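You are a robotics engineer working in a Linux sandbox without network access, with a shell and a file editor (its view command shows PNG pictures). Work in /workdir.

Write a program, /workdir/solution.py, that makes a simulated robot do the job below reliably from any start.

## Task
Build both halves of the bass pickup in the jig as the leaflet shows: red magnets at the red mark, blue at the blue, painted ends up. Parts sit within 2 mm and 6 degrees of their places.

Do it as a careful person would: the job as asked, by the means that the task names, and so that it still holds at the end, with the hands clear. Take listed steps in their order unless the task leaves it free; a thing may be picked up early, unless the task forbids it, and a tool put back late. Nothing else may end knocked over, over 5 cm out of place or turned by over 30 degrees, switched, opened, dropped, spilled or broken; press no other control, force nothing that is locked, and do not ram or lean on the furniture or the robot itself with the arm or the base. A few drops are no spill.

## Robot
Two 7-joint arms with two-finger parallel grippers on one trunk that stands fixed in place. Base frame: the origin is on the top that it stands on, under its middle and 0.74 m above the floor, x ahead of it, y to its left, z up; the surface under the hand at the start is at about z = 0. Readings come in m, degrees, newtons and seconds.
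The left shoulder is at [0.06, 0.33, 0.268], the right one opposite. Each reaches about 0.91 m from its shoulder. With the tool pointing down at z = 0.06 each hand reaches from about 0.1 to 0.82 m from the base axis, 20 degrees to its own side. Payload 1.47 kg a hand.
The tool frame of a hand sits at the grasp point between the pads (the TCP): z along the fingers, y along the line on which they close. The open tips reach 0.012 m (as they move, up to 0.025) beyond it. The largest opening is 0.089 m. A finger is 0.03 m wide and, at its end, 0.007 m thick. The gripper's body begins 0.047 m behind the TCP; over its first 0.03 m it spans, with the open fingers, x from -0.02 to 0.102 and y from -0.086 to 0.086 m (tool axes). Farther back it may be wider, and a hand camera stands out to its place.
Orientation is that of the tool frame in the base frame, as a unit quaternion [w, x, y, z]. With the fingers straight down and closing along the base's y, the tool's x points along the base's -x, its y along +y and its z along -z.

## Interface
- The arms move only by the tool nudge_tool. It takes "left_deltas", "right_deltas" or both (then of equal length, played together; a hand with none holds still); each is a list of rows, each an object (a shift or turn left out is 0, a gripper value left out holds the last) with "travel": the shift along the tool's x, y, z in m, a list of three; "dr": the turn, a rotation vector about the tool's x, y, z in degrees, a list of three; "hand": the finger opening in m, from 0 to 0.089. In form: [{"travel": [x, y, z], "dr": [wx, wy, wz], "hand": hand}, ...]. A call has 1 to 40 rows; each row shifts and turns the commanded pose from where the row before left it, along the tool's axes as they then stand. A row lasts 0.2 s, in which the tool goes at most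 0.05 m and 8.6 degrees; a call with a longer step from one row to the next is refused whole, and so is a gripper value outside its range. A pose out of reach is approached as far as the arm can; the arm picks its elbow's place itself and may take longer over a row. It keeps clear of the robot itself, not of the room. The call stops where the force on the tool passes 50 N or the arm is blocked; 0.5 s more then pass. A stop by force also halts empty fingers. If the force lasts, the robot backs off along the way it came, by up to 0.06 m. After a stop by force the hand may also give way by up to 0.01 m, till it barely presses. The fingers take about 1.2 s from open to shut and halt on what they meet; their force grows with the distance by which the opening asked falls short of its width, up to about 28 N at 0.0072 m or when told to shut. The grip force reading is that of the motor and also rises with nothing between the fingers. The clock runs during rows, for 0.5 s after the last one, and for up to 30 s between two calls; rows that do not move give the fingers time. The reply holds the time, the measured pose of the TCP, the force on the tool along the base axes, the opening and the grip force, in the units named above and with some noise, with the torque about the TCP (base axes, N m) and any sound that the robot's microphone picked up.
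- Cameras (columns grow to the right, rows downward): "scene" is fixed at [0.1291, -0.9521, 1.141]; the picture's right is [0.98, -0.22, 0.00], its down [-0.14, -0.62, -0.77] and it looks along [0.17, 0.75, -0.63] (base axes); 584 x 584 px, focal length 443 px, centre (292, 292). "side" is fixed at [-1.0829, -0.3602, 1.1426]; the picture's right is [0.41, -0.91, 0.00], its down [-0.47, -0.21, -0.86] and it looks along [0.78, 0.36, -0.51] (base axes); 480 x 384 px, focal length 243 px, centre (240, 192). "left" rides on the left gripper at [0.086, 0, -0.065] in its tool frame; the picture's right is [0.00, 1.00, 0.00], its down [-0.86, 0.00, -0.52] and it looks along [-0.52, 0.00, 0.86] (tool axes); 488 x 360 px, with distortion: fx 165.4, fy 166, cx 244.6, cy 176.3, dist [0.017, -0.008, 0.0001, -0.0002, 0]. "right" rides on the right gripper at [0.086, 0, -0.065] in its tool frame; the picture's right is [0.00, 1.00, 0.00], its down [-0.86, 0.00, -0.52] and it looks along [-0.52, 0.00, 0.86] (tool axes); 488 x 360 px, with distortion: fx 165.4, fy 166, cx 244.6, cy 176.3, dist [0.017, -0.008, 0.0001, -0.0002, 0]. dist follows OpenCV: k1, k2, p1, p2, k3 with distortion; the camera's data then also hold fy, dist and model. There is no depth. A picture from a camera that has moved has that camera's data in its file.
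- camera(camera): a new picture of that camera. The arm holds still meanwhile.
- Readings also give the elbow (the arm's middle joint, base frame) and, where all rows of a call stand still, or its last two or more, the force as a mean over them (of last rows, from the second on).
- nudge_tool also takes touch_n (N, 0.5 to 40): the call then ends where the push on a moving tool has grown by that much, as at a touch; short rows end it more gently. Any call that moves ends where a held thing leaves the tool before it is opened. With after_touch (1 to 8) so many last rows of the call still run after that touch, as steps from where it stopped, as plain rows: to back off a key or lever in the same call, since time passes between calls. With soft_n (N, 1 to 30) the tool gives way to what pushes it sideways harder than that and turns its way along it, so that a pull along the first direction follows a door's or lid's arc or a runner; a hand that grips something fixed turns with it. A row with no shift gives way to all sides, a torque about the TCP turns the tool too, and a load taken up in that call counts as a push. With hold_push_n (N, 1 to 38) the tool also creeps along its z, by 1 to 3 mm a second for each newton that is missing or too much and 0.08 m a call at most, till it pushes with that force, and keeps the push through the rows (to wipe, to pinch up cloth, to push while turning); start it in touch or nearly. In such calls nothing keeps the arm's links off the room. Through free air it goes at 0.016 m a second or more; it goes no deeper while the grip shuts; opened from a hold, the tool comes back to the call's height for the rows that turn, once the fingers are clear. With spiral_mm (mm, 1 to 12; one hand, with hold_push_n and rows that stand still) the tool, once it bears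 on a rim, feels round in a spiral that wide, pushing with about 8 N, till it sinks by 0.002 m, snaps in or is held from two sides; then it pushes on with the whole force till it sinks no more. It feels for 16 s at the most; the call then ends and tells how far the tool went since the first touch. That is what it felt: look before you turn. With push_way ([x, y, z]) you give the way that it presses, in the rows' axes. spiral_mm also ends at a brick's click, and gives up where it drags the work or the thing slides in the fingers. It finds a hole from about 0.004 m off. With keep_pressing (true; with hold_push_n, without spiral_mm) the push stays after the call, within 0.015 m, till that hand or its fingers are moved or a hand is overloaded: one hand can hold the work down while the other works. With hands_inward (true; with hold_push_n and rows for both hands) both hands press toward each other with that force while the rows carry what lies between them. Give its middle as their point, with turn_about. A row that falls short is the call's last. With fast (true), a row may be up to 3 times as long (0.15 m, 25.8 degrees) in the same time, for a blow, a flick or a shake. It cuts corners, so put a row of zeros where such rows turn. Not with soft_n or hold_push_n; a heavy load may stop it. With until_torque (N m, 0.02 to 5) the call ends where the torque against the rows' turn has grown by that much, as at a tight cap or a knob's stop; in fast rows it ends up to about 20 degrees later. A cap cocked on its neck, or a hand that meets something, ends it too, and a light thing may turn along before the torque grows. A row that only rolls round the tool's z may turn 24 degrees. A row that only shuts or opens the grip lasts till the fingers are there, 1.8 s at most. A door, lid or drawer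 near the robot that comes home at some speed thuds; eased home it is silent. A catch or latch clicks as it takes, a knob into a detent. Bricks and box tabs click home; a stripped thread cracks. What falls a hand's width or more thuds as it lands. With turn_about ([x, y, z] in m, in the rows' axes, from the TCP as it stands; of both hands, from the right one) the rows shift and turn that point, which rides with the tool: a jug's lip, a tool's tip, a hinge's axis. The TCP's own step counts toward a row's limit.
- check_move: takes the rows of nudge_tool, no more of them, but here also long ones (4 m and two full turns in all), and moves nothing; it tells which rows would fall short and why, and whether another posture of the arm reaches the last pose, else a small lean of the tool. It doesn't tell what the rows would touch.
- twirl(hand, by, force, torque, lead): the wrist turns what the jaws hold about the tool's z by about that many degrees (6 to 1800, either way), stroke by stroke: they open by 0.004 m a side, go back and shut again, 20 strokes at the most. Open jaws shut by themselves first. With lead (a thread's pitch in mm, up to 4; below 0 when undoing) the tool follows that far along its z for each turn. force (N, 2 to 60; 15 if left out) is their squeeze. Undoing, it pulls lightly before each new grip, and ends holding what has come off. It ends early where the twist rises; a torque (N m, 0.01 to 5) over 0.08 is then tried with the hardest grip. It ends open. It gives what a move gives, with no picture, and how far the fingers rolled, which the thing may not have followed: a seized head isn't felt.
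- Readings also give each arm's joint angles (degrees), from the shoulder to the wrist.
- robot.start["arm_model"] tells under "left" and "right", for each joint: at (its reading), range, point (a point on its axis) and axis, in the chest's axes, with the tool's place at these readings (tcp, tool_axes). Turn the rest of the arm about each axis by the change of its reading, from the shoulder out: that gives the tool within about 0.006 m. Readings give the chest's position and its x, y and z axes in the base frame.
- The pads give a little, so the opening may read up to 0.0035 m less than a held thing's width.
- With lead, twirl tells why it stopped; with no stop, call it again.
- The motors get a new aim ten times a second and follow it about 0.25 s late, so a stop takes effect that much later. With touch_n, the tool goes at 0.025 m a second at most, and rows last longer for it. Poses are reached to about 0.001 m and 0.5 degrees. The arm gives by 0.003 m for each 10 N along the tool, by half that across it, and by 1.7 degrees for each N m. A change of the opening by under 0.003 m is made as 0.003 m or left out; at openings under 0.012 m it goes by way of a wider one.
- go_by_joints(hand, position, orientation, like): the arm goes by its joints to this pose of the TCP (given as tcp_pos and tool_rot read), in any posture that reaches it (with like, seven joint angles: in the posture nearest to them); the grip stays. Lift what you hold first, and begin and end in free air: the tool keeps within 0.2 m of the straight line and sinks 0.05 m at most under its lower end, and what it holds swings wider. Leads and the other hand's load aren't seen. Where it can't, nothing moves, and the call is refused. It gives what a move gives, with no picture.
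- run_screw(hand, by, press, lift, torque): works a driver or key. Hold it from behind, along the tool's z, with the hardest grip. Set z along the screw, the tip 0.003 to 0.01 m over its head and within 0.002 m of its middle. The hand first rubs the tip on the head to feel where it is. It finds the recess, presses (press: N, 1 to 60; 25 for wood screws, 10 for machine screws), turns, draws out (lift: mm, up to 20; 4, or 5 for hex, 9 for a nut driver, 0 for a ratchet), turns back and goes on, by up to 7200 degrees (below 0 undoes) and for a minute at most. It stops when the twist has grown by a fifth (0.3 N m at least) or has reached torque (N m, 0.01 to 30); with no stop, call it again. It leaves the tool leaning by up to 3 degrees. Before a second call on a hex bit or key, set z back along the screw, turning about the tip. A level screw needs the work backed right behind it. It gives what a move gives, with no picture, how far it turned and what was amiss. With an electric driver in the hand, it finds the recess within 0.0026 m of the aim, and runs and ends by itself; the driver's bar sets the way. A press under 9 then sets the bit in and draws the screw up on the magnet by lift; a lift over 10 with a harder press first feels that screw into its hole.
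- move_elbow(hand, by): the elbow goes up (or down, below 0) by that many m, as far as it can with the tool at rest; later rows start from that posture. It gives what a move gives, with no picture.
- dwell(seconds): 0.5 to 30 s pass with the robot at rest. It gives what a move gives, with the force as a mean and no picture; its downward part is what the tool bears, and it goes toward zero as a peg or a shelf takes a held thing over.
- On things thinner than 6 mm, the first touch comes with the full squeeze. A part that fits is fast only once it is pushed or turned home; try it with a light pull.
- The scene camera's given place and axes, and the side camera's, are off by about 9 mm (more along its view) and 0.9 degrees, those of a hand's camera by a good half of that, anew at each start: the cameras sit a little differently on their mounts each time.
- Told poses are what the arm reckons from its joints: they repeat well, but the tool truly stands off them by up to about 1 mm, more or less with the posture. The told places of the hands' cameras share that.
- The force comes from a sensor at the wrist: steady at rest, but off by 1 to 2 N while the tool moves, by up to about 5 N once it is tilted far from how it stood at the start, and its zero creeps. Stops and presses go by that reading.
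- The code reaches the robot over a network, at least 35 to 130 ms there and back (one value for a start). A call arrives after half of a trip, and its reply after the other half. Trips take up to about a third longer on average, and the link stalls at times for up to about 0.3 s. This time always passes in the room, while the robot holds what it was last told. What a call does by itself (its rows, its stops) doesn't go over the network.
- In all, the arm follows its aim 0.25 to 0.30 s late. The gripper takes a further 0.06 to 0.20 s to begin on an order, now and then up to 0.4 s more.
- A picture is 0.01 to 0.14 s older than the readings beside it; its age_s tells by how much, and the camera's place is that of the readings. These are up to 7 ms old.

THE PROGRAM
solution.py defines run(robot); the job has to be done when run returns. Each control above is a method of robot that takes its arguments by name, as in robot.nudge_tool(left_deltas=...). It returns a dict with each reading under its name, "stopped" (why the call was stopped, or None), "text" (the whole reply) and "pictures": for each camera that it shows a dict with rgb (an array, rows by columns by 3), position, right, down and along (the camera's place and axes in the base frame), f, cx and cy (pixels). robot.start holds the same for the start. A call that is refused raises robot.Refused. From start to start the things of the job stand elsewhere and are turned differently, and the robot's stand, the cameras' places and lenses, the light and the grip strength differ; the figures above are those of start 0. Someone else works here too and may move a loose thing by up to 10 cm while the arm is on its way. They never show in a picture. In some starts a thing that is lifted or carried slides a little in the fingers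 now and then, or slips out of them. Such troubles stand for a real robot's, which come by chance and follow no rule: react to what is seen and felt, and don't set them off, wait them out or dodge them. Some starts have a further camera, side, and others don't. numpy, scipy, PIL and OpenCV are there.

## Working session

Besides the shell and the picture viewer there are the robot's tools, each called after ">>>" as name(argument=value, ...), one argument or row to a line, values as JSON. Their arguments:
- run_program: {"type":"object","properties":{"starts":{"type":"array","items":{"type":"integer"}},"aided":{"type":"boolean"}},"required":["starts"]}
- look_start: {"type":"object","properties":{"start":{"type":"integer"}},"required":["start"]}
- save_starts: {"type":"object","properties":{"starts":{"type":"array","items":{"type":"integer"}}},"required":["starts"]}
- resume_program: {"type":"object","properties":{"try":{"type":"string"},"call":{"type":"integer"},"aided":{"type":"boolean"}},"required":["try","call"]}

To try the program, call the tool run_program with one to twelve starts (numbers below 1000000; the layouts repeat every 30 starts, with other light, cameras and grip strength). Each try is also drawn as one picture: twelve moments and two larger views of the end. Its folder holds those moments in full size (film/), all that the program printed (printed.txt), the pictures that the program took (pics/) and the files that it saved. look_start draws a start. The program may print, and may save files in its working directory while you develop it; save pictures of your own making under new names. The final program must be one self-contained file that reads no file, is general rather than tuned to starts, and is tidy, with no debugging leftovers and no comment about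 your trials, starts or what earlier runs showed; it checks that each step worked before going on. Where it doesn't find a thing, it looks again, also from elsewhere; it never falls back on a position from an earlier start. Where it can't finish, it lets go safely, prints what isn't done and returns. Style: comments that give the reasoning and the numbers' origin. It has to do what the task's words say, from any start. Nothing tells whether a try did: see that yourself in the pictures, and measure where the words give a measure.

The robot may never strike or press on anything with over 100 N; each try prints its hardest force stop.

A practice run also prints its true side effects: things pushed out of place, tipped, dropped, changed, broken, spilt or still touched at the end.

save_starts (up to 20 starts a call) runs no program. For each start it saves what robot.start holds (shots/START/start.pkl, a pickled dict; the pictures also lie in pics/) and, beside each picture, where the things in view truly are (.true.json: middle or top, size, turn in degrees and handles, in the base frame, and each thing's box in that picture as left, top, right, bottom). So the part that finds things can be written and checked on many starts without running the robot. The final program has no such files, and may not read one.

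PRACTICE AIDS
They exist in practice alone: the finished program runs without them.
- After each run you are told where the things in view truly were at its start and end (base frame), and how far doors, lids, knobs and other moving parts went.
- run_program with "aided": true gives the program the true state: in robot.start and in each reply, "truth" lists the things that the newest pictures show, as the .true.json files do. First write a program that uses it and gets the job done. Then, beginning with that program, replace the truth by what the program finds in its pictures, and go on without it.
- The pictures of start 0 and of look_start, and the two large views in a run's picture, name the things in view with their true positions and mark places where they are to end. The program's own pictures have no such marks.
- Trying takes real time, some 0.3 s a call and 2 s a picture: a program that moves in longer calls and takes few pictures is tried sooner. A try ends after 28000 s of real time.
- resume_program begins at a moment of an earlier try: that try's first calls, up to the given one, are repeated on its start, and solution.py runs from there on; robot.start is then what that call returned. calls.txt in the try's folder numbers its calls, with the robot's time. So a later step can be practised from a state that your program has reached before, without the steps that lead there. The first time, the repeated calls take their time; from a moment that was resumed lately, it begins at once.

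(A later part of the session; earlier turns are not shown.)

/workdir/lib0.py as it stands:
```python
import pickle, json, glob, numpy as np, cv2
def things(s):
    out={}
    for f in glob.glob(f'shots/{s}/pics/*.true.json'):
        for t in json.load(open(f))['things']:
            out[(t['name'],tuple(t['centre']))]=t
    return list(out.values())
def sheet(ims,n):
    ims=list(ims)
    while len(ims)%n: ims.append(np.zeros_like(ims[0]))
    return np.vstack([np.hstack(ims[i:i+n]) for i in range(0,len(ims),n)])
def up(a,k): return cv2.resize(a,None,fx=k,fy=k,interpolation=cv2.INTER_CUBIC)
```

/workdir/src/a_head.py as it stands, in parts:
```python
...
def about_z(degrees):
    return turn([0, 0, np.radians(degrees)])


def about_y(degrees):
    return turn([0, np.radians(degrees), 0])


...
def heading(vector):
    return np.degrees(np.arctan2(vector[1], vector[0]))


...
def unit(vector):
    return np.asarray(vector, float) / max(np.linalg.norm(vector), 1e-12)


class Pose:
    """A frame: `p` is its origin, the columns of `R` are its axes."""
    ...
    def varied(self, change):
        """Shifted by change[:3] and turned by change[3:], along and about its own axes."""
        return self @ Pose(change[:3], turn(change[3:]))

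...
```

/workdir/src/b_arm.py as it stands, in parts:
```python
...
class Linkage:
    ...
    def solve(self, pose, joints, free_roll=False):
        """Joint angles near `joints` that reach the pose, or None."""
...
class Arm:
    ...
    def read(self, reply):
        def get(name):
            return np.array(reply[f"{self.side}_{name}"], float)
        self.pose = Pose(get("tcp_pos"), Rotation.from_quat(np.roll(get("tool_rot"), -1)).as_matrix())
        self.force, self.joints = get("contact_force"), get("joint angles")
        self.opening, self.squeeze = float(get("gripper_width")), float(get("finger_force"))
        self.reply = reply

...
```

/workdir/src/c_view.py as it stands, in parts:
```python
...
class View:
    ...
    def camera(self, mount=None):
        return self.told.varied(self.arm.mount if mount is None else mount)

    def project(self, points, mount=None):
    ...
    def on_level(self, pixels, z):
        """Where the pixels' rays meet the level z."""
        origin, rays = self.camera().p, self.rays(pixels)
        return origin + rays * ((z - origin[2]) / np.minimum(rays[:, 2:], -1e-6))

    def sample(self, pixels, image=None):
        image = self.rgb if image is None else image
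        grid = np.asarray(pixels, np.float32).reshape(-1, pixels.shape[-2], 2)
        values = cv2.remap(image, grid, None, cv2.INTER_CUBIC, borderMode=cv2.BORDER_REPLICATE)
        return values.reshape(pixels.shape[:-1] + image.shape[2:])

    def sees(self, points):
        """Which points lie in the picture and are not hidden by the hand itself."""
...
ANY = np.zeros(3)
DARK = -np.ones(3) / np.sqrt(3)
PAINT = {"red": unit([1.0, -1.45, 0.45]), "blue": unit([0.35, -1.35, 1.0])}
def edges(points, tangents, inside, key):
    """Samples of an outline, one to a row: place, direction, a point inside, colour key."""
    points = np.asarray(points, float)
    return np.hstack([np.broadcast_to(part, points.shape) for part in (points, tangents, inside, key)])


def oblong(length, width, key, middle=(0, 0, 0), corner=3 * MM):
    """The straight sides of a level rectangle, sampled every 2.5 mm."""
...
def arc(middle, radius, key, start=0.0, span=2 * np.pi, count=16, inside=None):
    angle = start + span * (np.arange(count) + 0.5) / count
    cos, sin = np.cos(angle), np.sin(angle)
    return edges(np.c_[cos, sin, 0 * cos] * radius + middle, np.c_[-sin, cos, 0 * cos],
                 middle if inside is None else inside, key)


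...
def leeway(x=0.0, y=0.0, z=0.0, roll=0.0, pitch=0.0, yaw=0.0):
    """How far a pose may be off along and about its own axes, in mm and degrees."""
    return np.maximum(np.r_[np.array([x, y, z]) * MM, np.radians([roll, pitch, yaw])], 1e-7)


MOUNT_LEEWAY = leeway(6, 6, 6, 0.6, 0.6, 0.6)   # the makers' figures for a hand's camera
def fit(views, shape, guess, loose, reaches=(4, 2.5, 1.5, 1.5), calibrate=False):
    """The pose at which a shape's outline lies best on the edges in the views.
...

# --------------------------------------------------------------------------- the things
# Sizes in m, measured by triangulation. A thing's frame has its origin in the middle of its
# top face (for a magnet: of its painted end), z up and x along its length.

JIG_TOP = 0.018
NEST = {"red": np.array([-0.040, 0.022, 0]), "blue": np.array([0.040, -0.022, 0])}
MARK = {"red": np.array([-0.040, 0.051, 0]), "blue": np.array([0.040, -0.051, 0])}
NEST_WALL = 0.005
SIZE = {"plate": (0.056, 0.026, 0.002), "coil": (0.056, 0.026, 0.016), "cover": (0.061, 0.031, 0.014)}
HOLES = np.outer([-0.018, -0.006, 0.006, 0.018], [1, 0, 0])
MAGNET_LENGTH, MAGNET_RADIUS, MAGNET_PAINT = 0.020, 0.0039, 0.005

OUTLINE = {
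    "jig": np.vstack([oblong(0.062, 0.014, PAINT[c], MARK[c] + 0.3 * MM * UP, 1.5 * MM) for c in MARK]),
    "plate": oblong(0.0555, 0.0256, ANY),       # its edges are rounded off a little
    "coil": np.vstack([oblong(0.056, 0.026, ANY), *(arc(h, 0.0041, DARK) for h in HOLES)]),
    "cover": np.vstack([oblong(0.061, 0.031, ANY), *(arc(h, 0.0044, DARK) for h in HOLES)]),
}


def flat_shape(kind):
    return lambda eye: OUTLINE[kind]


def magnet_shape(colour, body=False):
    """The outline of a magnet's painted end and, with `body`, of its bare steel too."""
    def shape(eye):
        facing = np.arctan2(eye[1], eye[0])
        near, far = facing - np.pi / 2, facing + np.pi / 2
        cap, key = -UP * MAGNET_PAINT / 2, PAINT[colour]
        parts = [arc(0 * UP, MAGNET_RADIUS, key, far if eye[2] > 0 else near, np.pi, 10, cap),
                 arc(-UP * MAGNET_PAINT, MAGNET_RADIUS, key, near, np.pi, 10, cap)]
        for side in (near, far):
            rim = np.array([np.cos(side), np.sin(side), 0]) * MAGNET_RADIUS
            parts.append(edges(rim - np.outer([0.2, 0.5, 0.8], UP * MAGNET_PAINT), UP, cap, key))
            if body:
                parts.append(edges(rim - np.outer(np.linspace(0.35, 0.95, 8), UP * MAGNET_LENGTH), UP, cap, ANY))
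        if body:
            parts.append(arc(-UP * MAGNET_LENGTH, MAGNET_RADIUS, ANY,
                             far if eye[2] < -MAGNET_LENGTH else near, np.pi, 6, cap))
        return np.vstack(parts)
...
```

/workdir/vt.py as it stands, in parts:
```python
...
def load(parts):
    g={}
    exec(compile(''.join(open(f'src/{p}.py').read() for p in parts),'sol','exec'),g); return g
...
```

View /workdir/v/a.png

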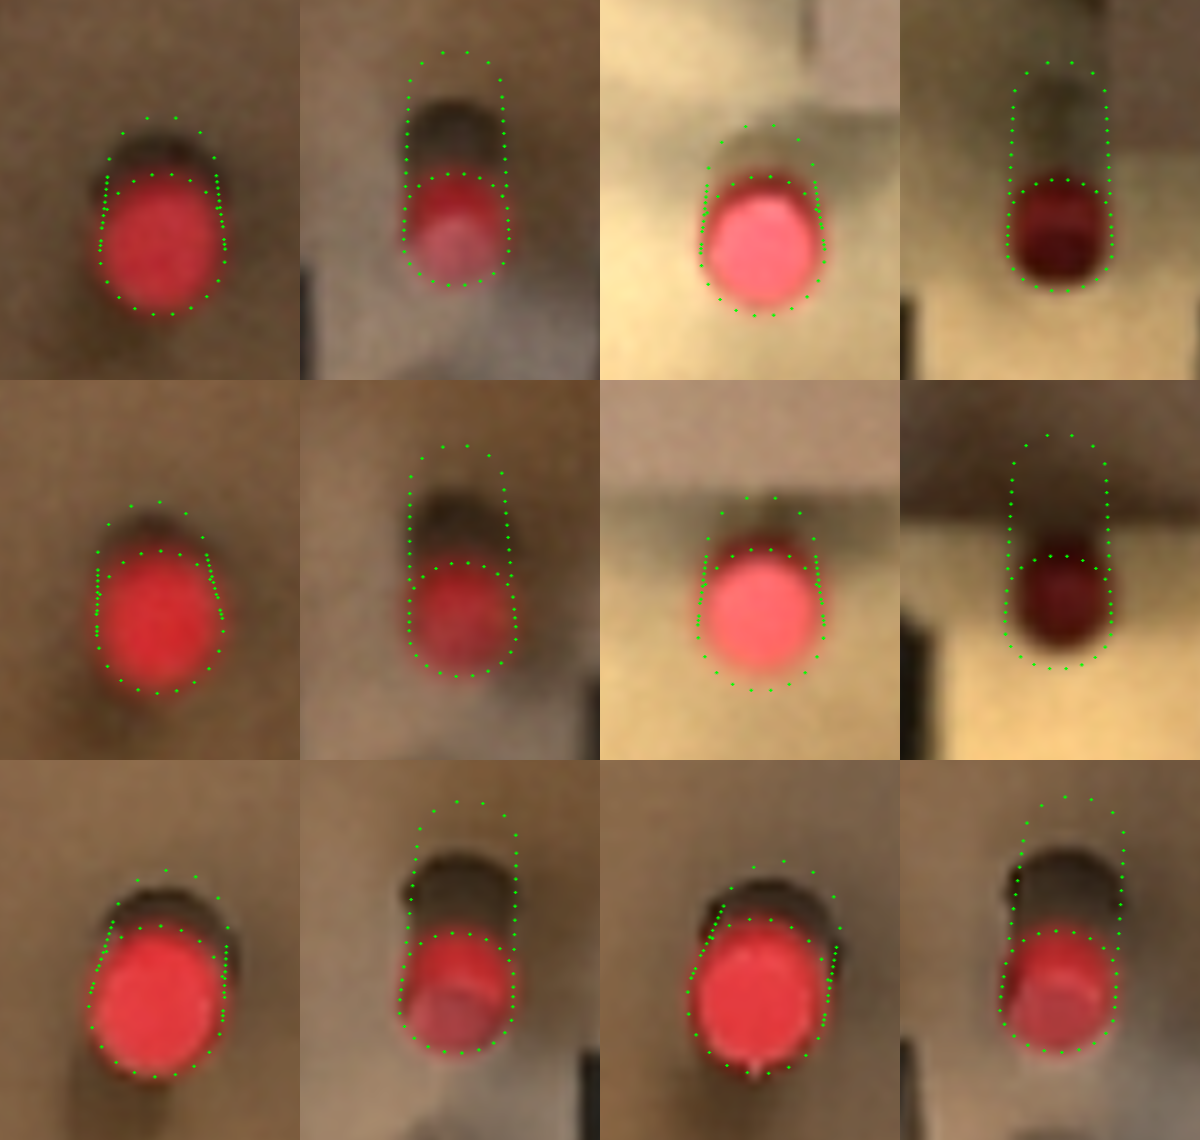

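```bash
cd /workdir; python - <<'E'
s=open('src/c_view.py').read()
i=s.index('# --------------------------------------------------------------------------- the things')
s=s[:i]+'''# --------------------------------------------------------------------------- the things
# Sizes in m, measured by triangulation. A thing's frame has its origin in the middle of its
# top face (for a magnet: of its painted end), z up and x along its length.

COLOURS = ("red", "blue")
SIZE = {"plate": (0.056, 0.026, 0.002), "coil": (0.056, 0.026, 0.016), "cover": (0.061, 0.031, 0.014),
        "jig": (0.190, 0.130, 0.018), "stand": (0.140, 0.096, 0.018), "board": (0.180, 0.190, 0.008),
        "red": (0.008, 0.008, 0.020), "blue": (0.008, 0.008, 0.020)}
JIG_TOP = SIZE["jig"][2]
NEST = {"red": np.array([-0.040, 0.022, 0]), "blue": np.array([0.040, -0.022, 0])}
MARK = {"red": np.array([-0.040, 0.051, 0]), "blue": np.array([0.040, -0.051, 0])}
MARK_SIZE = (0.062, 0.014)
HOLES = np.outer([-0.018, -0.006, 0.006, 0.018], [1, 0, 0])
STAND_HOLES = np.array([[x, y, 0] for x in (-0.048, -0.016, 0.016, 0.048) for y in (-0.026, 0.026)])
MAGNET_RADIUS, MAGNET_LENGTH = 0.004, 0.020
BAND = (0.001, 0.0045)      # the paint's full width lies this far below the chamfered end
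CAP = -UP * np.mean(BAND)

OUTLINE = {
    "jig": np.vstack([oblong(*MARK_SIZE, PAINT[c], MARK[c] + 0.3 * MM * UP, 1.5 * MM) for c in COLOURS]),
    "plate": oblong(0.0555, 0.0256, ANY),       # its edges are rounded off a little
    "coil": np.vstack([oblong(*SIZE["coil"][:2], ANY), *(arc(h, 0.0041, DARK) for h in HOLES)]),
    "cover": np.vstack([oblong(*SIZE["cover"][:2], ANY), *(arc(h, 0.0044, DARK) for h in HOLES)]),
    "stand": oblong(*SIZE["stand"][:2], ANY),
    "board": oblong(*SIZE["board"][:2], ANY),
}


def flat_shape(kind):
    return lambda eye: OUTLINE[kind]


def magnet_shape(colour, body=False):
    """The outline of a magnet's painted end and, with `body`, of its bare steel too."""
    def shape(eye):
        facing = np.arctan2(eye[1], eye[0])
        near, far = facing - np.pi / 2, facing + np.pi / 2
        key = PAINT[colour]
        parts = [arc(-UP * BAND[0], MAGNET_RADIUS, key, far if eye[2] > 0 else near, np.pi, 10, CAP),
                 arc(-UP * BAND[1], MAGNET_RADIUS, key, near, np.pi, 10, CAP)]
        for side in (near, far):
            rim = np.array([np.cos(side), np.sin(side), 0]) * MAGNET_RADIUS
            parts.append(edges(rim - np.outer(np.linspace(*BAND, 3), UP), UP, CAP, key))
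            if body:
                parts.append(edges(rim - np.outer(np.linspace(0.35, 0.9, 8), UP * MAGNET_LENGTH), UP, CAP, ANY))
        if body:
            parts.append(arc(-UP * (MAGNET_LENGTH - BAND[0]), MAGNET_RADIUS, ANY,
                             far if eye[2] < -MAGNET_LENGTH else near, np.pi, 6, CAP))
        return np.vstack(parts)
    return shape


'''
open('src/c_view.py','w').write(s)
E
cat > src/d_find.py <<'E'
# --------------------------------------------------------------------------- finding things

class Thing:
    def __init__(self, kind, pose):
        self.kind, self.pose = kind, pose
        self.failed = []        # tool poses with which it could not be taken


def paintedness(rgb, colour):
    """About 0.5 on the paint and below 0.1 on wood, copper, brass and anything grey."""
    r, g, b = np.moveaxis(rgb, -1, 0)
    if colour == "red":
        return (r - g - 1.5 * np.maximum(g - b, 0)) / (r + 15)
    return (b - np.maximum(r, g) / 2 - r / 2) / (b + 15)


def label_pixels(view):
    """The middles of the jig's red and blue labels in a picture, or None."""
    found = {}
    for colour in COLOURS:
        mask = ndimage.binary_closing(paintedness(view.rgb, colour) > 0.2, iterations=2)
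        blobs, found[colour] = ndimage.label(mask)[0], []
        for index in np.flatnonzero(np.bincount(blobs.ravel()) > 60)[1:]:
            points = view.on_level(np.argwhere(blobs == index)[:, ::-1], JIG_TOP)[:, :2] / MM
            middle, sides, _ = cv2.minAreaRect(points.astype(np.float32))
            # Before the camera is calibrated, sizes may be off by a fifth.
            if np.allclose(sorted(sides, reverse=True), np.divide(MARK_SIZE, MM), rtol=0.2, atol=2):
                found[colour].append(np.r_[np.multiply(middle, MM), JIG_TOP])
    apart = np.linalg.norm(MARK["red"] - MARK["blue"])
    for pair in itertools.product(*found.values()):
        if abs(np.linalg.norm(pair[0] - pair[1]) / apart - 1) < 0.2:
            return view.project(np.array(pair))
    return None


def jig_in(view):
    """The jig's rough pose from one picture, or None."""
    pixels = label_pixels(view)
    if pixels is None:
        return None
    red, blue = view.on_level(pixels, JIG_TOP)
    return Pose((red + blue) / 2, about_z(heading(blue - red) - heading(MARK["blue"])))


def calibrate_on(views, jig):
    """Solve for the jig's pose and the camera's mount from pictures at several turns of
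    the hand: first by the labels' middles, then by their edges."""
    sightings = [(view, label_pixels(view)) for view in views]
    loose = leeway(20, 20, 0, 0, 0, 5)

    def misfit(state):
        marks = jig.varied(state[:6] * loose)(list(MARK.values()))
        return np.concatenate([state, *((view.project(marks, state[6:] * MOUNT_LEEWAY) - pixels).ravel()
                                        for view, pixels in sightings if pixels is not None)])

    state = least_squares(misfit, np.zeros(12), loss="soft_l1", f_scale=2).x
    views[0].arm.mount = state[6:] * MOUNT_LEEWAY
    return fit(views, flat_shape("jig"), jig.varied(state[:6] * loose), loose,
               (6, 4, 3, 2, 1.5, 1.5), calibrate=True)


def nearest_views(views, point, count=3):
    """The views that see a point from closest by."""
    views = [view for view in views if view.sees(np.array([point]))[0]]
    return sorted(views, key=lambda view: np.linalg.norm(view.told.p - point))[:count]


def colour_at(views, points):
    """The median colour at some points, in the first of the views that sees half of them."""
    for view in views:
        seen = view.sees(points)
        if seen.mean() >= 0.5:
            return np.median(view.sample(view.project(points[seen])), axis=0)
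    return np.zeros(3)


class EdgeMap:
    """The edges in all views, laid on one level of the bench and sorted by direction.
    What really lies at that level adds up from view to view; the rest is smeared out."""

    CELL, SECTORS = 2 * MM, 8

    def __init__(self, views, z):
        eyes = np.array([view.told.p[:2] for view in views])
        self.z, self.corner = z, eyes.min(0) - 0.3
        x, y = (np.arange(a, b, self.CELL) for a, b in zip(self.corner, eyes.max(0) + 0.3))
        grid = np.stack(np.meshgrid(x, y, [z], indexing="ij"), -1)[:, :, 0]
        total, weights = 0, 1e-3
        for view in views:
            picture = view.sample(view.project(grid))
            dx, dy = (cv2.Sobel(picture, -1, *order) / 8 for order in ((0, 1), (1, 0)))
            slopes = np.array([np.linalg.norm(dx * np.cos(a) + dy * np.sin(a), axis=2)
                               for a in np.arange(self.SECTORS) * np.pi / self.SECTORS])
            slopes = np.maximum(slopes - np.roll(slopes, self.SECTORS // 2, axis=0), 0)
            slopes = ndimage.maximum_filter(slopes, (1, 2, 2))
            way = view.told.p - grid
            weight = ndimage.binary_erosion(view.sees(grid), iterations=2) * (
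                way[..., 2] / np.linalg.norm(way, axis=2)) ** 4      # steep views are the sharp ones
            total, weights = total + slopes / (slopes + 8) * weight, weights + weight
        self.strength = (total / np.maximum(weights, 0.1)).astype(np.float32)

    def oblongs(self, length, width, count):
        """The best poses for a rectangle of that size, each with a `score` from 0 to 1."""
        outline = oblong(length, width, ANY)
        side = np.round(np.array([heading(np.cross(t, UP) * np.sign(np.cross(t, UP) @ p))
                                  for p, t in zip(outline[:, :3], outline[:, 3:6])])) % 360
        pad = int(np.hypot(length, width) / 2 / self.CELL) + 1
        padded = np.pad(self.strength, ((0, 0), (pad, pad), (pad, pad)))
        rows, columns = self.strength.shape[1:]
        best, best_yaw = np.zeros((2, rows, columns), np.float32)
        for yaw in np.arange(0, 180, np.degrees(1.2 / pad)):
            sides = []
            for facing in np.unique(side):
                points = outline[side == facing, :3]
                points = points[np.linspace(0, len(points) - 1, 8).astype(int)] @ about_z(yaw).T
                plane = padded[round((facing + yaw) / 180 * self.SECTORS) % self.SECTORS]
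                sides.append(sum(plane[i:i + rows, j:j + columns] for i, j in
                                 np.round(points[:, :2] / self.CELL).astype(int) + pad) / 8)
            score = (sum(sides) / 4 + np.minimum.reduce(sides)) / 2    # all four sides have to show
            best_yaw[score > best] = yaw
            best = np.maximum(best, score)
        peaks = np.argwhere((best == ndimage.maximum_filter(best, 7)) & (best > 0.2))
        poses = []
        for i, j in sorted(peaks, key=lambda peak: -best[tuple(peak)])[:count]:
            poses.append(Pose([*(self.corner + (np.array([i, j]) - 0.5) * self.CELL), self.z], about_z(best_yaw[i, j])))
            poses[-1].score = best[i, j]
        return poses
E
cat > t2.py <<'E'
from vt import *
import time,sys
G=load(['a_head','b_arm','c_view','d_find']); globals().update(G)
def show(n,P): print(n,(P.p*1000).round(1),'yaw %.2f tilt %.2f'%(P.yaw,P.tilt),'match %.2f seen %.2f'%(getattr(P,'match',-1),getattr(P,'seen',-1)))
def truth(V):
    T={}
    for v in V:
        for t in v.truth: T[(t['name'],tuple(np.round(t['centre'],2)))]=t
    return list(T.values())
def prep(s,verbose=False):
    V,arms=views(f'runs/011_start{s}/log.pkl',G)
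    js=[jig_in(v) for v in V]
    if verbose: print(s,''.join('-' if j is None else 'J' for j in js))
    j=[j for j in js if j][0]
    for a in arms:
        J=calibrate_on([v for v in V if v.tag=='cal' and v.arm.side==a],j)
        if verbose: show(a,J); print('    ',arms[a].mount[:3]*1000,np.degrees(arms[a].mount[3:]))
    return V,J,truth(V)
if __name__=='__main__':
  for s in (2,12,16,19,20,21):
    V,J,T=prep(s,True)
    S=[v for v in V if v.tag=='s0']
    t0=time.time()
    for z in (0.016,0.023):
        E=EdgeMap(S,z); t1=time.time()
        o=[]
        for P in E.oblongs(.058,.028,14):
            t=min(T,key=lambda t:np.linalg.norm(t['centre'][:2]-P.p[:2])); d=np.linalg.norm(t['centre'][:2]-P.p[:2])
            o.append('%.2f %s'%(P.score,t['name'].split()[-1]+'%.0f'%(d*1000) if d<.012 else '-'))
        print('  z',z,o)
    print('  t',t1-t0,time.time()-t1)
    for k in('stand','board'):
        for P in EdgeMap(S,SIZE[k][2]).oblongs(*SIZE[k][:2],2): print('  ',k,P.score,P.p,P.yaw,[(t['centre'],t['yaw']) for t in T if k in t['name']])
E
python t2.py
```

```text
2 J----JJJJ-JJJJJJJJ
left [ 259.5 -208.1   18. ] yaw 21.49 tilt 0.00 match 1.00 seen 0.98
     [2.2   1.163 4.193] [-0.637 -0.285 -0.202]
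right [ 260.2 -207.9   18. ] yaw 21.08 tilt 0.00 match 1.00 seen 1.00
     [ 2.726 -1.08  -7.837] [-0.3    0.105  0.024]
  z 0.016 ['0.86 plate2', '0.80 plate2', '0.74 coil1', '0.64 cover2', '0.63 cover10', '0.63 -', '0.63 cover2', '0.60 -', '0.58 coil8', '0.54 -', '0.54 -', '0.54 -', '0.54 -', '0.53 -']
  z 0.023 ['0.84 plate1', '0.83 plate1', '0.72 coil1', '0.69 cover3', '0.65 -', '0.62 cover7', '0.60 coil5', '0.57 -', '0.54 -', '0.52 -', '0.51 -', '0.51 -', '0.51 -', '0.51 -']
  t 1.8403620719909668 0.08907008171081543
   stand 0.69068456 [ 0.31  -0.399  0.018] 89.54131432057679 [([0.31, -0.4, 0.009], -90.0)]
   stand 0.4980023 [0.322 0.503 0.018] 159.8952065832404 [([0.31, -0.4, 0.009], -90.0)]
   board 0.63794124 [0.322 0.035 0.008] 89.58976768254887 [([0.325, 0.035, 0.008], -90.0)]
   board 0.5686822 [0.33  0.355 0.008] 1.0417415194274027 [([0.325, 0.035, 0.008], -90.0)]
12 J---J-JJJ--JJJ-JJJ
left [205.1 -87.8  18. ] yaw 145.12 tilt 0.00 match 1.00 seen 1.00
     [ 0.048  0.365 -5.088] [-0.271  0.314  0.269]
right [205.  -87.4  18. ] yaw 144.98 tilt 0.00 match 0.99 seen 0.99
     [ 1.757 -6.339  2.83 ] [-0.308  0.331  0.167]
  z 0.016 ['0.87 plate2', '0.86 cover1', '0.86 plate2', '0.76 coil1', '0.74 cover3', '0.64 -', '0.61 cover5', '0.55 coil3', '0.51 -', '0.51 -', '0.50 -', '0.50 -', '0.49 -', '0.49 -']
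  z 0.023 ['0.86 cover2', '0.75 plate1', '0.74 plate2', '0.74 cover6', '0.65 coil2', '0.64 cover11', '0.64 coil3', '0.63 -', '0.53 -', '0.52 -', '0.51 -', '0.50 -', '0.50 -', '0.50 -']
  t 1.8863699436187744 0.09654927253723145
   stand 0.6424866 [ 0.264 -0.299  0.018] 94.33816300486592 [([0.263, -0.301, 0.009], -85.0)]
   stand 0.51440823 [ 0.244 -0.115  0.018] 63.95808263329616 [([0.263, -0.301, 0.009], -85.0)]
   board 0.64881957 [0.274 0.135 0.008] 89.58976768254887 [([0.275, 0.135, 0.008], -90.0)]
   board 0.5780977 [0.288 0.133 0.008] 92.7149890391799 [([0.275, 0.135, 0.008], -90.0)]
16 JJ-JJJJJJ--JJ--JJJ
left [260.5   9.4  18. ] yaw -89.65 tilt 0.00 match 1.00 seen 1.00
     [-2.189 -1.343 -8.574] [-0.68  -0.414 -0.172]
right [260.    9.8  18. ] yaw -90.65 tilt 0.00 match 1.00 seen 1.00
     [ 2.351  5.646 -2.192] [ 0.044 -0.161 -0.123]
  z 0.016 ['0.87 plate1', '0.85 plate1', '0.80 coil2', '0.75 cover3', '0.74 cover4', '0.63 cover8', '0.63 cover5', '0.59 coil1', '0.57 -', '0.56 -', '0.54 -', '0.52 -', '0.52 -', '0.52 -']
  z 0.023 ['0.91 cover1', '0.89 cover1', '0.83 coil6', '0.81 plate1', '0.77 plate1', '0.71 coil1', '0.67 cover11', '0.55 -', '0.54 -', '0.54 -', '0.53 -', '0.53 -', '0.53 -', '0.52 -']
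  t 1.854238510131836 0.09337353706359863
   stand 0.71596014 [ 0.26  -0.2    0.018] 89.54131432057679 [([0.26, -0.2, 0.009], -90.0)]
   stand 0.5646757 [0.29  0.27  0.018] 179.08262864115358 [([0.26, -0.2, 0.009], -90.0)]
   board 0.68063134 [0.272 0.234 0.008] 90.6315081347592 [([0.275, 0.235, 0.008], -90.0), ([0.29, 0.29, -0.192], -90.0)]
   board 0.5058246 [0.28  0.412 0.008] 176.05430034808836 [([0.275, 0.235, 0.008], -90.0), ([0.29, 0.29, -0.192], -90.0)]
19 J---JJJJJ--JJ--JJJ
left [273.8 -41.8  18. ] yaw 92.65 tilt 0.00 match 1.00 seen 1.00
     [-6.303 -0.261  8.592] [-1.059  0.152  0.139]
right [272.9 -42.   18. ] yaw 92.82 tilt 0.00 match 1.00 seen 1.00
     [ 6.711 -3.353  7.154] [-0.28  -0.138 -0.179]
  z 0.016 ['0.90 plate1', '0.86 plate1', '0.75 cover6', '0.70 coil3', '0.62 -', '0.61 cover4', '0.56 -', '0.56 -', '0.55 -', '0.55 -', '0.54 -', '0.54 -', '0.54 coil1', '0.52 -']
  z 0.023 ['0.87 cover1', '0.81 plate1', '0.73 plate3', '0.68 cover3', '0.67 coil1', '0.62 -', '0.60 coil6', '0.57 -', '0.57 -', '0.57 -', '0.55 -', '0.54 -', '0.53 -', '0.53 -']
  t 1.760857343673706 0.0954732894897461
   stand 0.74816823 [ 0.311 -0.251  0.018] 89.54131432057679 [([0.31, -0.25, 0.009], -90.0)]
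   stand 0.53097206 [ 0.275 -0.091  0.018] 11.1926642900721 [([0.31, -0.25, 0.009], -90.0)]
   board 0.6600918 [0.325 0.185 0.008] 89.58976768254887 [([0.325, 0.185, 0.008], -90.0)]
   board 0.5745864 [0.335 0.185 0.008] 93.75672949139025 [([0.325, 0.185, 0.008], -90.0)]
20 -----JJJJ-JJJJ-JJJ
left [ 259.8 -190.5   18. ] yaw -90.17 tilt 0.00 match 0.99 seen 1.00
     [-1.432  3.163  4.247] [-0.688 -0.077 -0.001]
right [ 260.  -190.1   18. ] yaw -89.62 tilt 0.00 match 1.00 seen 1.00
     [-2.808 -0.824 -5.339] [-0.283  0.127  0.099]
  z 0.016 ['0.87 plate1', '0.87 plate1', '0.86 cover1', '0.70 coil4', '0.68 cover4', '0.61 cover10', '0.59 cover8', '0.58 -', '0.58 coil4', '0.53 -', '0.52 -', '0.52 -', '0.52 -', '0.51 -']
  z 0.023 ['0.81 cover3', '0.76 plate1', '0.72 plate1', '0.69 cover2', '0.67 coil1', '0.66 coil9', '0.64 cover10', '0.55 -', '0.54 -', '0.53 -', '0.53 -', '0.52 -', '0.51 -', '0.50 -']
  t 1.82417893409729 0.09455752372741699
   stand 0.59095204 [ 0.259 -0.401  0.018] 89.54131432057679 [([0.26, -0.4, 0.009], -90.0)]
   stand 0.5380755 [ 0.259 -0.239  0.018] 9.593711882730236 [([0.26, -0.4, 0.009], -90.0)]
   board 0.64341295 [0.275 0.039 0.008] 1.0417415194274027 [([0.275, 0.035, 0.008], -90.0)]
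   board 0.6170417 [0.289 0.037 0.008] 91.67324858696955 [([0.275, 0.035, 0.008], -90.0)]
21 J----JJJJ-JJJJJJJJ
left [ 261.8 -194.1   18. ] yaw -6.36 tilt 0.00 match 0.98 seen 0.98
     [-1.711  0.918  0.964] [-0.175  0.288  0.176]
right [ 261.6 -194.4   18. ] yaw -6.04 tilt 0.00 match 0.99 seen 0.98
     [-2.115  2.484 -2.658] [-0.096 -0.112 -0.028]
  z 0.016 ['0.86 plate2', '0.85 plate2', '0.78 coil1', '0.75 cover1', '0.73 cover3', '0.62 -', '0.60 -', '0.57 coil3', '0.55 -', '0.51 -', '0.51 -', '0.50 -', '0.50 -', '0.49 -']
  z 0.023 ['0.84 cover2', '0.75 plate1', '0.74 plate2', '0.72 cover4', '0.66 coil3', '0.64 -', '0.61 coil2', '0.58 -', '0.56 -', '0.56 -', '0.54 -', '0.53 -', '0.52 -', '0.52 -']
  t 1.8953571319580078 0.09358787536621094
   stand 0.6627374 [ 0.258 -0.449  0.018] 89.54131432057679 [([0.26, -0.45, 0.009], -90.0)]
   stand 0.52255213 [0.286 0.477 0.018] 59.16122711881786 [([0.26, -0.45, 0.009], -90.0)]
   board 0.6601945 [ 0.272 -0.015  0.008] 88.54802040014934 [([0.275, -0.015, 0.008], -90.0)]
   board 0.6573386 [ 0.274 -0.027  0.008] 0.0 [([0.275, -0.015, 0.008], -90.0)]
```

```bash
cd /workdir; cat >> src/d_find.py <<'E'


def bench_picture(view, z, cell=MM):
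    """The steep part of a view as a map of the level z: its points, colours and what is seen."""
    steps = np.arange(-1, 1, cell / (view.told.p[2] - z)) * (view.told.p[2] - z) * 1.1
    grid = np.stack(np.meshgrid(view.told.p[0] + steps, view.told.p[1] + steps, [z]), -1)[:, :, 0]
    return grid, view.sample(view.project(grid)), view.sees(grid)


def spots(image, radius, threshold):
    """Indices of the round bright spots in an image: where it curves down in every direction."""
    xx, xy, yy = (ndimage.gaussian_filter(image, 0.6 * radius, order) * (0.6 * radius) ** 2
                  for order in ((2, 0), (1, 1), (0, 2)))
    roundness = -(xx + yy) / 2 - np.hypot((xx - yy) / 2, xy)
    return np.argwhere((roundness == ndimage.maximum_filter(roundness, 5)) & (roundness > threshold))


def hole_rows(view):
    """Rows of four evenly spaced dark holes: the pixels of each row's middle and of its ends."""
    grid, colours, seen = bench_picture(view, 0.02)
    holes = np.array([grid[i, j] for i, j in spots(-np.log(colours.mean(2).clip(0) + 10), 4, 0.04)
                      if seen[i, j]]).reshape(-1, 3)
    rows = []
    for a, b in itertools.combinations(holes, 2):
        if 0.027 < np.linalg.norm(b - a) < 0.045:       # 36 mm, seen at a slant or at another level
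            inner = [np.linalg.norm(holes - (a + (b - a) * t), axis=1).min() for t in (1 / 3, 2 / 3)]
            if max(inner) < 2 * MM:
                rows.append(view.project(np.array([(a + b) / 2, a, b])))
    return rows


def paint_spots(view, colour):
    """The pixels of lone spots of paint as large as a magnet's end."""
    grid, colours, seen = bench_picture(view, 0.02)
    paint = paintedness(colours.clip(0), colour)
    ring = np.round(arc(0 * UP, 9, ANY)[:, :2]).astype(int)
    found = []
    for i, j in spots(np.maximum(paint, -0.1), 4, 0.03):
        around = paint[tuple(np.clip(ring + [i, j], 0, len(paint) - 1).T)]
        if seen[i, j] and paint[i, j] > 0.12 and np.sort(around)[-2] < 0.5 * paint[i, j]:
            found.append(view.project(grid[i, j])[None])
    return found


def triangulate(views, sightings):
    """Points on the bench that two or more views agree on. `sightings` holds for each view a
    list of pixel arrays, whose first pixel counts. Yields each point and who saw it."""
    rays = [(view, pixels, view.camera().p, unit(view.rays(pixels[0])[0]))
            for view, seen in zip(views, sightings) for pixels in seen]
    squashes = [np.eye(3) - np.outer(ray[3], ray[3]) for ray in rays]

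    def meet(group):
        point = np.linalg.solve(sum(squashes[i] for i in group),
                                sum(squashes[i] @ rays[i][2] for i in group))
        return point, max(np.linalg.norm(squashes[i] @ (point - rays[i][2])) for i in group)

    groups = []
    for pair in itertools.combinations(range(len(rays)), 2):
        a, b = (rays[i] for i in pair)
        if a[0] is not b[0] and a[3] @ b[3] < 0.97:      # rays under 14 degrees apart tell no height
            point, miss = meet(pair)
            if miss < 1.5 * MM and -0.003 < point[2] < 0.048:
                group = [i for i, ray in enumerate(rays)
                         if np.linalg.norm(squashes[i] @ (point - ray[2])) < 3 * MM]
                groups.append((-len({rays[i][0] for i in group}), miss, group))
    taken = set()
    for _, _, group in sorted(groups):
        if taken.isdisjoint(group):
            taken.update(group)
            yield meet(group)[0], [rays[i][:2] for i in group]


def best_fit(views, shape, guesses, loose):
    return max((fit(views, shape, guess, loose) for guess in guesses), key=lambda pose: pose.match)


def find_holed(views):
    """Coils and covers, which may lean on an edge by up to 30 degrees."""
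    things = []
    for middle, seers in triangulate(views, [hole_rows(view) for view in views]):
        view, pixels = min(seers, key=lambda seer: np.linalg.norm(seer[0].told.p - middle))
        a, b = view.on_level(pixels[1:], middle[2])
        level, close = Pose(middle, about_z(heading(b - a))), nearest_views(views, middle)
        face = colour_at([view], level([[x, y, 0] for x in (-0.012, 0, 0.012) for y in (-0.007, 0.007)]))
        kind = "cover" if face.mean() > 0.8 * np.median(view.rgb) else "coil"
        leans = [(0, 0), (18, 0), (-18, 0), (0, 15), (0, -15)]
        pose = best_fit(close, flat_shape(kind), [level.varied(np.radians([0, 0, 0, *lean, 0])) for lean in leans],
                        leeway(2, 2, 2, 12, 12, 4))
        things.append(Thing(kind, pose)); things[-1].face = face
    return things


def find_plates(views):
    """Plates lie on their risers or, once dropped, on the bench, the board or the jig."""
    things = []
    rough = [pose for z in (0.003, 0.010, 0.019) for pose in EdgeMap(views, z).oblongs(*SIZE["plate"][:2], 12)]
    for guess in sorted(rough, key=lambda pose: -pose.score):
        close = nearest_views(views, guess.p)
        face = guess([[x, y, 0] for x in (-0.02, -0.006, 0.006, 0.02) for y in (-0.006, 0, 0.006)])
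        colours = [colour_at([view], face) for view in close]
        # Brass has under half as much blue as green; a highlight whitens it in one view only.
        if any(b < 0.45 * g and g > 0.65 * r for r, g, b in colours) and all(
                np.linalg.norm(guess.p - thing.pose.p) > 0.015 for thing in things):
            pose = fit(close, flat_shape("plate"), guess, leeway(3, 3, 4, 5, 5, 5))
            things.append(Thing("plate", pose)); things[-1].face = colours
    return things


def find_stand(views):
    """The magnets' stand: an oblong of its size that is browner and darker than the bench."""
    for guess in EdgeMap(views, SIZE["stand"][2]).oblongs(*SIZE["stand"][:2], 6):
        close = nearest_views(views, guess.p)
        r, g, b = colour_at(close, guess(STAND_HOLES * [1, 0.3, 1]))
        if r > 1.1 * g and g > b and g < 0.85 * colour_at(close, guess(OUTLINE["stand"][:, :3] * 1.25))[1]:
            pose = fit(close, flat_shape("stand"), guess, leeway(3, 3, 0, 0, 0, 3))
            if pose.match > 0.5:
                return pose
    return None


def lying(cap, direction):
    """A magnet that lies with its paint at `cap`, pointing along a heading; its x points up."""
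    axes = about_z(direction) @ about_y(90) @ about_z(180)
    return Pose(cap - axes @ CAP, axes)


def fit_lying(views, colour, cap):
    """The steel lies where a stripe beside the paint differs from both of its sides."""
    stripe = np.array([[[0, y, -d] for d in np.linspace(0.008, 0.018, 6)] for y in (0, 0.0062, -0.0062)])

    def contrast(pose):
        middle, left, right = np.concatenate([view.sample(view.project(pose(stripe))) for view in views], 1)
        return np.minimum(*(np.linalg.norm(middle - side, axis=1) for side in (left, right))).mean()

    guess = max((lying(cap, direction) for direction in range(0, 360, 6)), key=contrast)
    pose = fit(views, magnet_shape(colour, True), guess, leeway(0, 1.5, 1.5, 6), (2.5, 1.5, 1.5))
    pose.contrast = contrast(pose)
    return pose


def find_magnets(views, colour):
    things = []
    for cap, seers in triangulate(views, [paint_spots(view, colour) for view in views]):
        close = nearest_views([view for view, _ in seers], cap)
        if cap[2] < 0.014:
            pose = fit_lying(close, colour, cap)
        else:
            pose = fit(close, magnet_shape(colour), Pose(cap - CAP), leeway(2, 2, 2), (2, 1.5, 1.5))
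        things.append(Thing(colour, pose)); things[-1].face = (cap[2] * 1000).round(1), len(seers), getattr(pose, "contrast", 0)
    return things
E
cat > t3.py <<'E'
from t2 import *
NAMES={'plate':'plate','coil':'wound','cover':'cover','red':'north','blue':'south'}
def report(things,T):
    used=set()
    for th in things:
        c=th.pose([0,0,-SIZE[th.kind][2]/2]); C=[t for t in T if NAMES[th.kind] in t['name']]
        t=min(C,key=lambda t:np.linalg.norm(t['centre']-c)); d=(c-t['centre'])*1000
        ok=np.linalg.norm(d)<8
        if ok: used.add(id(t))
        print('  ',th.kind,'m %.2f'%th.pose.match,('d %s tilt %.0f/%d'%(d.round(1),th.pose.tilt,t['tilt']) if ok else 'FALSE %s'%c.round(3)),np.round(th.face).tolist() if th.kind not in COLOURS else np.round(th.face,1))
    for t in T:
        if any(n in t['name'] for n in NAMES.values()) and id(t) not in used: print('   MISSED',t['name'],t['centre'],t['tilt'])
if __name__=='__main__':
  for s in (2,12,16,19,20,21):
    V,J,T=prep(s); print('==',s)
    S=[v for v in V if v.tag==sys.argv[1]]
    t0=time.time()
    th=find_holed(S); t1=time.time(); th+=find_plates(S); t2=time.time(); th+=find_magnets(S,'red')+find_magnets(S,'blue'); t3=time.time()
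    report(th,T); st=find_stand(S); print('   stand',st and (st.p,st.match),'t',t1-t0,t2-t1,t3-t2)
E
python t3.py s0
```

```text
== 2
   coil m 0.56 FALSE [ 0.317  0.193 -0.006] [52.0, 59.0, 63.0]
   cover m 0.95 d [-0.8  0.3  1.1] tilt 19/20 [202.0, 212.0, 187.0]
   cover m 0.86 d [0.9 0.3 0.1] tilt 11/11 [191.0, 199.0, 176.0]
   plate m 0.63 d [ 1.1 -0.6  0.4] tilt 1/0 [[226.0, 208.0, 90.0], [248.0, 246.0, 140.0], [212.0, 182.0, 74.0]]
   plate m 0.79 d [-0.4 -0.2  1.2] tilt 1/0 [[144.0, 121.0, 43.0], [234.0, 233.0, 179.0], [234.0, 234.0, 130.0]]
   plate m 0.57 FALSE [ 0.262 -0.01   0.002] [[144.0, 121.0, 43.0], [235.0, 233.0, 165.0], [232.0, 231.0, 126.0]]
   plate m 0.49 FALSE [0.261 0.087 0.002] [[205.0, 180.0, 69.0], [248.0, 249.0, 144.0], [191.0, 173.0, 76.0]]
   red m 0.86 d [ 0.3  0.6 -0.7] tilt 0/0 [14.5  3.   0. ]
   red m 0.53 d [-1.7  5.8  3.9] tilt 90/0 [13.9  2.  23.5]
   red m 0.00 FALSE [ 0.338 -0.352  0.01 ] [16.9  2.   0. ]
   red m 0.75 d [ 1.2  0.2 -1.4] tilt 0/0 [26.6  2.   0. ]
   red m 0.75 d [ 0.4  0.5 -1.2] tilt 0/0 [23.8  2.   0. ]
   blue m 0.92 d [ 0.4  0.8 -0.1] tilt 0/0 [16.1  3.   0. ]
   blue m 0.98 d [ 0.6  0.3 -1.2] tilt 0/0 [15.4  2.   0. ]
   blue m 0.98 d [ 0.6  0.2 -1.3] tilt 0/0 [25.1  2.   0. ]
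   blue m 0.71 d [ 1.   0.5 -1. ] tilt 0/0 [26.4  2.   0. ]
   MISSED wound coil [0.309, 0.19, 0.008] 0
   MISSED wound coil [0.411, 0.063, 0.016] 0
   stand (array([ 0.31 , -0.399,  0.018]), np.float64(0.9547244094488189)) t 0.8224964141845703 3.4365456104278564 0.9825873374938965
== 12
   cover m 0.96 d [-0.3  0.3  1.2] tilt 1/0 [232.0, 223.0, 182.0]
   coil m 0.98 d [0.  0.7 0.3] tilt 1/0 [51.0, 51.0, 50.0]
   coil m 0.95 d [ 0.  1. -1.] tilt 1/0 [55.0, 56.0, 56.0]
   cover m 0.93 d [ 0.   0.9 -1. ] tilt 0/0 [232.0, 222.0, 183.0]
   plate m 0.99 d [ 0.1  1.  -0.4] tilt 1/0 [[185.0, 147.0, 48.0], [189.0, 151.0, 50.0], [194.0, 154.0, 54.0]]
   plate m 0.95 d [0.2 0.7 1.3] tilt 3/0 [[154.0, 119.0, 37.0], [241.0, 192.0, 68.0], [164.0, 129.0, 42.0]]
   plate m 0.29 FALSE [0.209 0.181 0.004] [[150.0, 115.0, 37.0], [226.0, 181.0, 63.0], [163.0, 125.0, 41.0]]
   plate m 0.36 FALSE [0.208 0.086 0.004] [[182.0, 144.0, 46.0], [180.0, 142.0, 46.0], [192.0, 151.0, 53.0]]
   red m 0.56 d [ 0.7  1.  -0.6] tilt 0/0 [26.2  3.   0. ]
   red m 1.00 d [ 0.7  1.2 -1.5] tilt 0/0 [25.  2.  0.]
   red m 0.71 d [ 0.5  1.4 -1.3] tilt 0/0 [15.8  2.   0. ]
   red m 0.59 d [0.  0.3 3.9] tilt 90/90 [ 7.9  2.  58.1]
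   red m 0.00 FALSE [ 0.295 -0.345  0.01 ] [17.2  2.   0. ]
   blue m 0.77 d [0.8 0.9 0. ] tilt 0/0 [26.8  3.   0. ]
   blue m 0.49 d [0.6 0.6 0.1] tilt 90/90 [ 4.1  3.  35.7]
   blue m 0.77 d [-0.3  1.8  1. ] tilt 90/90 [ 5.   3.  58.4]
   blue m 0.67 d [ 0.3  1.7 -0.8] tilt 0/0 [25.3  3.   0. ]
   stand (array([ 0.264, -0.299,  0.018]), np.float64(0.7137681159420289)) t 0.8491671085357666 3.4625062942504883 1.0119118690490723
== 16
   cover m 0.88 d [-0.   0.3 -0.3] tilt 1/0 [255.0, 255.0, 225.0]
   coil m 0.74 d [ 0.  -0.1 -0.4] tilt 0/0 [64.0, 66.0, 67.0]
   cover m 0.94 d [-0.6  0.3  0.1] tilt 1/0 [243.0, 237.0, 200.0]
   plate m 0.74 d [-0.4 -0.5 -0.6] tilt 0/0 [[187.0, 151.0, 50.0], [254.0, 226.0, 90.0], [206.0, 167.0, 59.0]]
   plate m 0.77 d [ 0.1 -0.5  0.6] tilt 1/0 [[159.0, 125.0, 40.0], [244.0, 200.0, 73.0]]
   plate m 0.62 d [-0.  -5.1 -1.2] tilt 22/0 [[159.0, 124.0, 40.0], [234.0, 191.0, 68.0]]
   plate m 0.61 FALSE [0.208 0.285 0.009] [[155.0, 121.0, 40.0], [240.0, 196.0, 70.0]]
   red m 0.56 d [ 0.7 -1.1  0.1] tilt 0/0 [15.5  3.   0. ]
   red m 0.54 d [0.8 0.8 1.3] tilt 90/90 [ 5.3  3.  62. ]
   red m 0.73 d [1.3 0.  0.2] tilt 0/0 [17.8  3.   0. ]
   red m 0.45 d [ 0.  -0.4 -0.3] tilt 0/0 [15.5  3.   0. ]
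   blue m 0.91 d [ 1.  -0.2 -0.4] tilt 0/0 [26.1  3.   0. ]
   blue m 0.81 d [ 0.8 -0.3 -0.6] tilt 0/0 [26.  3.  0.]
   blue m 0.54 d [-0.1  0.8 -0.7] tilt 0/0 [16.2  3.   0. ]
   blue m 0.51 d [ 0.9 -0.1 -3.8] tilt 90/90 [ 0.2  3.  56.9]
   MISSED wound coil [0.21, 0.392, 0.008] 0
   stand (array([ 0.261, -0.2  ,  0.018]), np.float64(0.7811320754716982)) t 0.7659647464752197 3.397892475128174 0.999150276184082
== 19
   cover m 0.97 d [-0.4 -0.8  0.1] tilt 0/0 [219.0, 224.0, 191.0]
   coil m 0.96 d [-0.2 -0.5 -0.3] tilt 1/0 [58.0, 63.0, 65.0]
   coil m 0.97 d [-0.6 -0.8  0.3] tilt 12/12 [60.0, 65.0, 66.0]
   plate m 0.95 d [ 0.1 -0.2 -0.1] tilt 2/0 [[241.0, 214.0, 85.0], [246.0, 252.0, 180.0], [183.0, 153.0, 55.0]]
   plate m 0.92 d [-0.3 -0.1 -0.5] tilt 1/0 [[152.0, 126.0, 40.0], [244.0, 246.0, 143.0], [255.0, 255.0, 158.0]]
   plate m 0.61 FALSE [0.261 0.237 0.005] [[209.0, 178.0, 61.0], [246.0, 252.0, 176.0], [180.0, 149.0, 54.0]]
   red m 0.86 d [ 1.5 -0.1 -0.5] tilt 0/0 [26.2  3.   0. ]
   red m 0.90 d [ 1.4 -0.2 -0.6] tilt 0/0 [25.5  3.   0. ]
   red m 1.00 d [ 1.   0.3 -1.3] tilt 0/0 [24.6  2.   0. ]
   red m 0.00 FALSE [ 0.341 -0.202  0.01 ] [16.8  2.   0. ]
   red m 0.90 d [ 0.8  0.2 -1.2] tilt 0/0 [24.6  2.   0. ]
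   blue m 0.85 d [ 1.2  0.1 -0.8] tilt 0/0 [26.3  3.   0. ]
   blue m 0.86 d [ 1.1  0.1 -0.8] tilt 0/0 [25.8  3.   0. ]
   blue m 1.00 d [ 1.6  0.1 -1.2] tilt 0/0 [25.8  2.   0. ]
   blue m 0.77 d [ 2.  -0.1 -1. ] tilt 0/0 [15.5  2.   0. ]
   MISSED pickup cover [0.393, 0.27, 0.014] 16
   stand (array([ 0.311, -0.25 ,  0.018]), np.float64(0.8925925925925926)) t 0.7528164386749268 3.344561815261841 0.9294054508209229
== 20
   cover m 0.89 d [ 0.7  0.8 -0.3] tilt 3/0 [255.0, 255.0, 250.0]
   cover m 0.73 d [-1.   0.4 -0.2] tilt 2/0 [255.0, 255.0, 254.0]
   coil m 0.60 FALSE [ 0.392  0.109 -0.003] [113.0, 98.0, 85.0]
   coil m 0.89 d [-0.1  0.  -1.4] tilt 1/0 [83.0, 87.0, 90.0]
   plate m 0.94 d [-0.1  0.7 -0.5] tilt 2/0 [[208.0, 169.0, 58.0], [242.0, 198.0, 71.0], [239.0, 195.0, 73.0]]
   plate m 0.81 d [-0.3  0.7  0.7] tilt 3/0 [[187.0, 147.0, 50.0], [197.0, 167.0, 62.0], [239.0, 196.0, 73.0]]
   plate m 0.21 FALSE [ 0.207 -0.012  0.004] [[185.0, 145.0, 49.0], [190.0, 161.0, 60.0], [234.0, 191.0, 71.0]]
   plate m 0.52 d [-0.4 -5.1 -5.8] tilt 13/0 [[228.0, 186.0, 67.0], [209.0, 169.0, 60.0], [153.0, 130.0, 51.0]]
   red m 0.50 d [ 3.4  1.2 -0.4] tilt 90/90 [ 3.6  2.  70.2]
   red m 0.88 d [ 0.7  0.1 -1.1] tilt 0/0 [25.4  2.   0. ]
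   red m 0.79 d [-0.1  0.1 -0.1] tilt 0/0 [24.1  2.   0. ]
   red m 0.83 d [ 0.2  0.2 -0.2] tilt 0/0 [24.1  2.   0. ]
   blue m 0.71 d [-0.1  0.4  0.2] tilt 0/0 [26.7  2.   0. ]
   blue m 0.92 d [ 0.3  0.1 -0.5] tilt 0/0 [28.  2.  0.]
   blue m 0.81 d [ 0.4  0.4 -0.4] tilt 0/0 [17.2  2.   0. ]
   blue m 0.92 d [ 0.2  0.3 -0.4] tilt 0/0 [27.9  2.   0. ]
   MISSED wound coil [0.38, 0.111, 0.013] 25
   stand (array([ 0.26 , -0.399,  0.018]), np.float64(0.8357894736842105)) t 0.8503563404083252 3.2349278926849365 0.9048850536346436
== 21
   coil m 0.70 d [-0.7  0.9 -1.4] tilt 1/0 [50.0, 50.0, 50.0]
   coil m 0.57 d [-0.1  0.8 -1.3] tilt 4/0 [58.0, 60.0, 61.0]
   cover m 0.69 d [ 1.8 -0.9 -4. ] tilt 7/9 [216.0, 210.0, 179.0]
   cover m 0.55 d [-1.  -0.6 -0. ] tilt 4/0 [235.0, 229.0, 195.0]
   plate m 0.61 d [-0.6  0.8 -1.6] tilt 1/0 [[188.0, 152.0, 51.0], [169.0, 137.0, 45.0], [162.0, 130.0, 45.0]]
   plate m 0.71 d [0.1 1.4 0.1] tilt 2/0 [[162.0, 128.0, 40.0], [202.0, 165.0, 59.0], [154.0, 125.0, 41.0]]
   plate m 0.54 FALSE [0.208 0.032 0.003] [[163.0, 129.0, 42.0], [197.0, 159.0, 56.0], [156.0, 126.0, 42.0]]
   red m 0.60 d [ 0.1  0.1 -1.9] tilt 0/0 [17.  2.  0.]
   red m 0.63 d [-0.2  0.8 -0.7] tilt 0/0 [17.1  2.   0. ]
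   red m 0.87 d [-0.4  0.9 -0.3] tilt 0/0 [26.6  2.   0. ]
   red m 0.62 d [ 1.8  2.2 -0.3] tilt 90/90 [ 3.7  2.  49.5]
   blue m 0.60 d [ 0.1  1.1 -0.5] tilt 90/90 [ 3.5  2.  44.1]
   blue m 0.79 d [-0.3  0.6 -0.1] tilt 0/0 [17.2  2.   0. ]
   blue m 0.90 d [-0.6  0.7 -0.1] tilt 0/0 [26.8  2.   0. ]
   MISSED south pole magnet [0.234, -0.498, 0.022] 0
   stand (array([ 0.259, -0.449,  0.018]), np.float64(0.842391304347826)) t 0.8546047210693359 3.4182403087615967 0.9481303691864014
```

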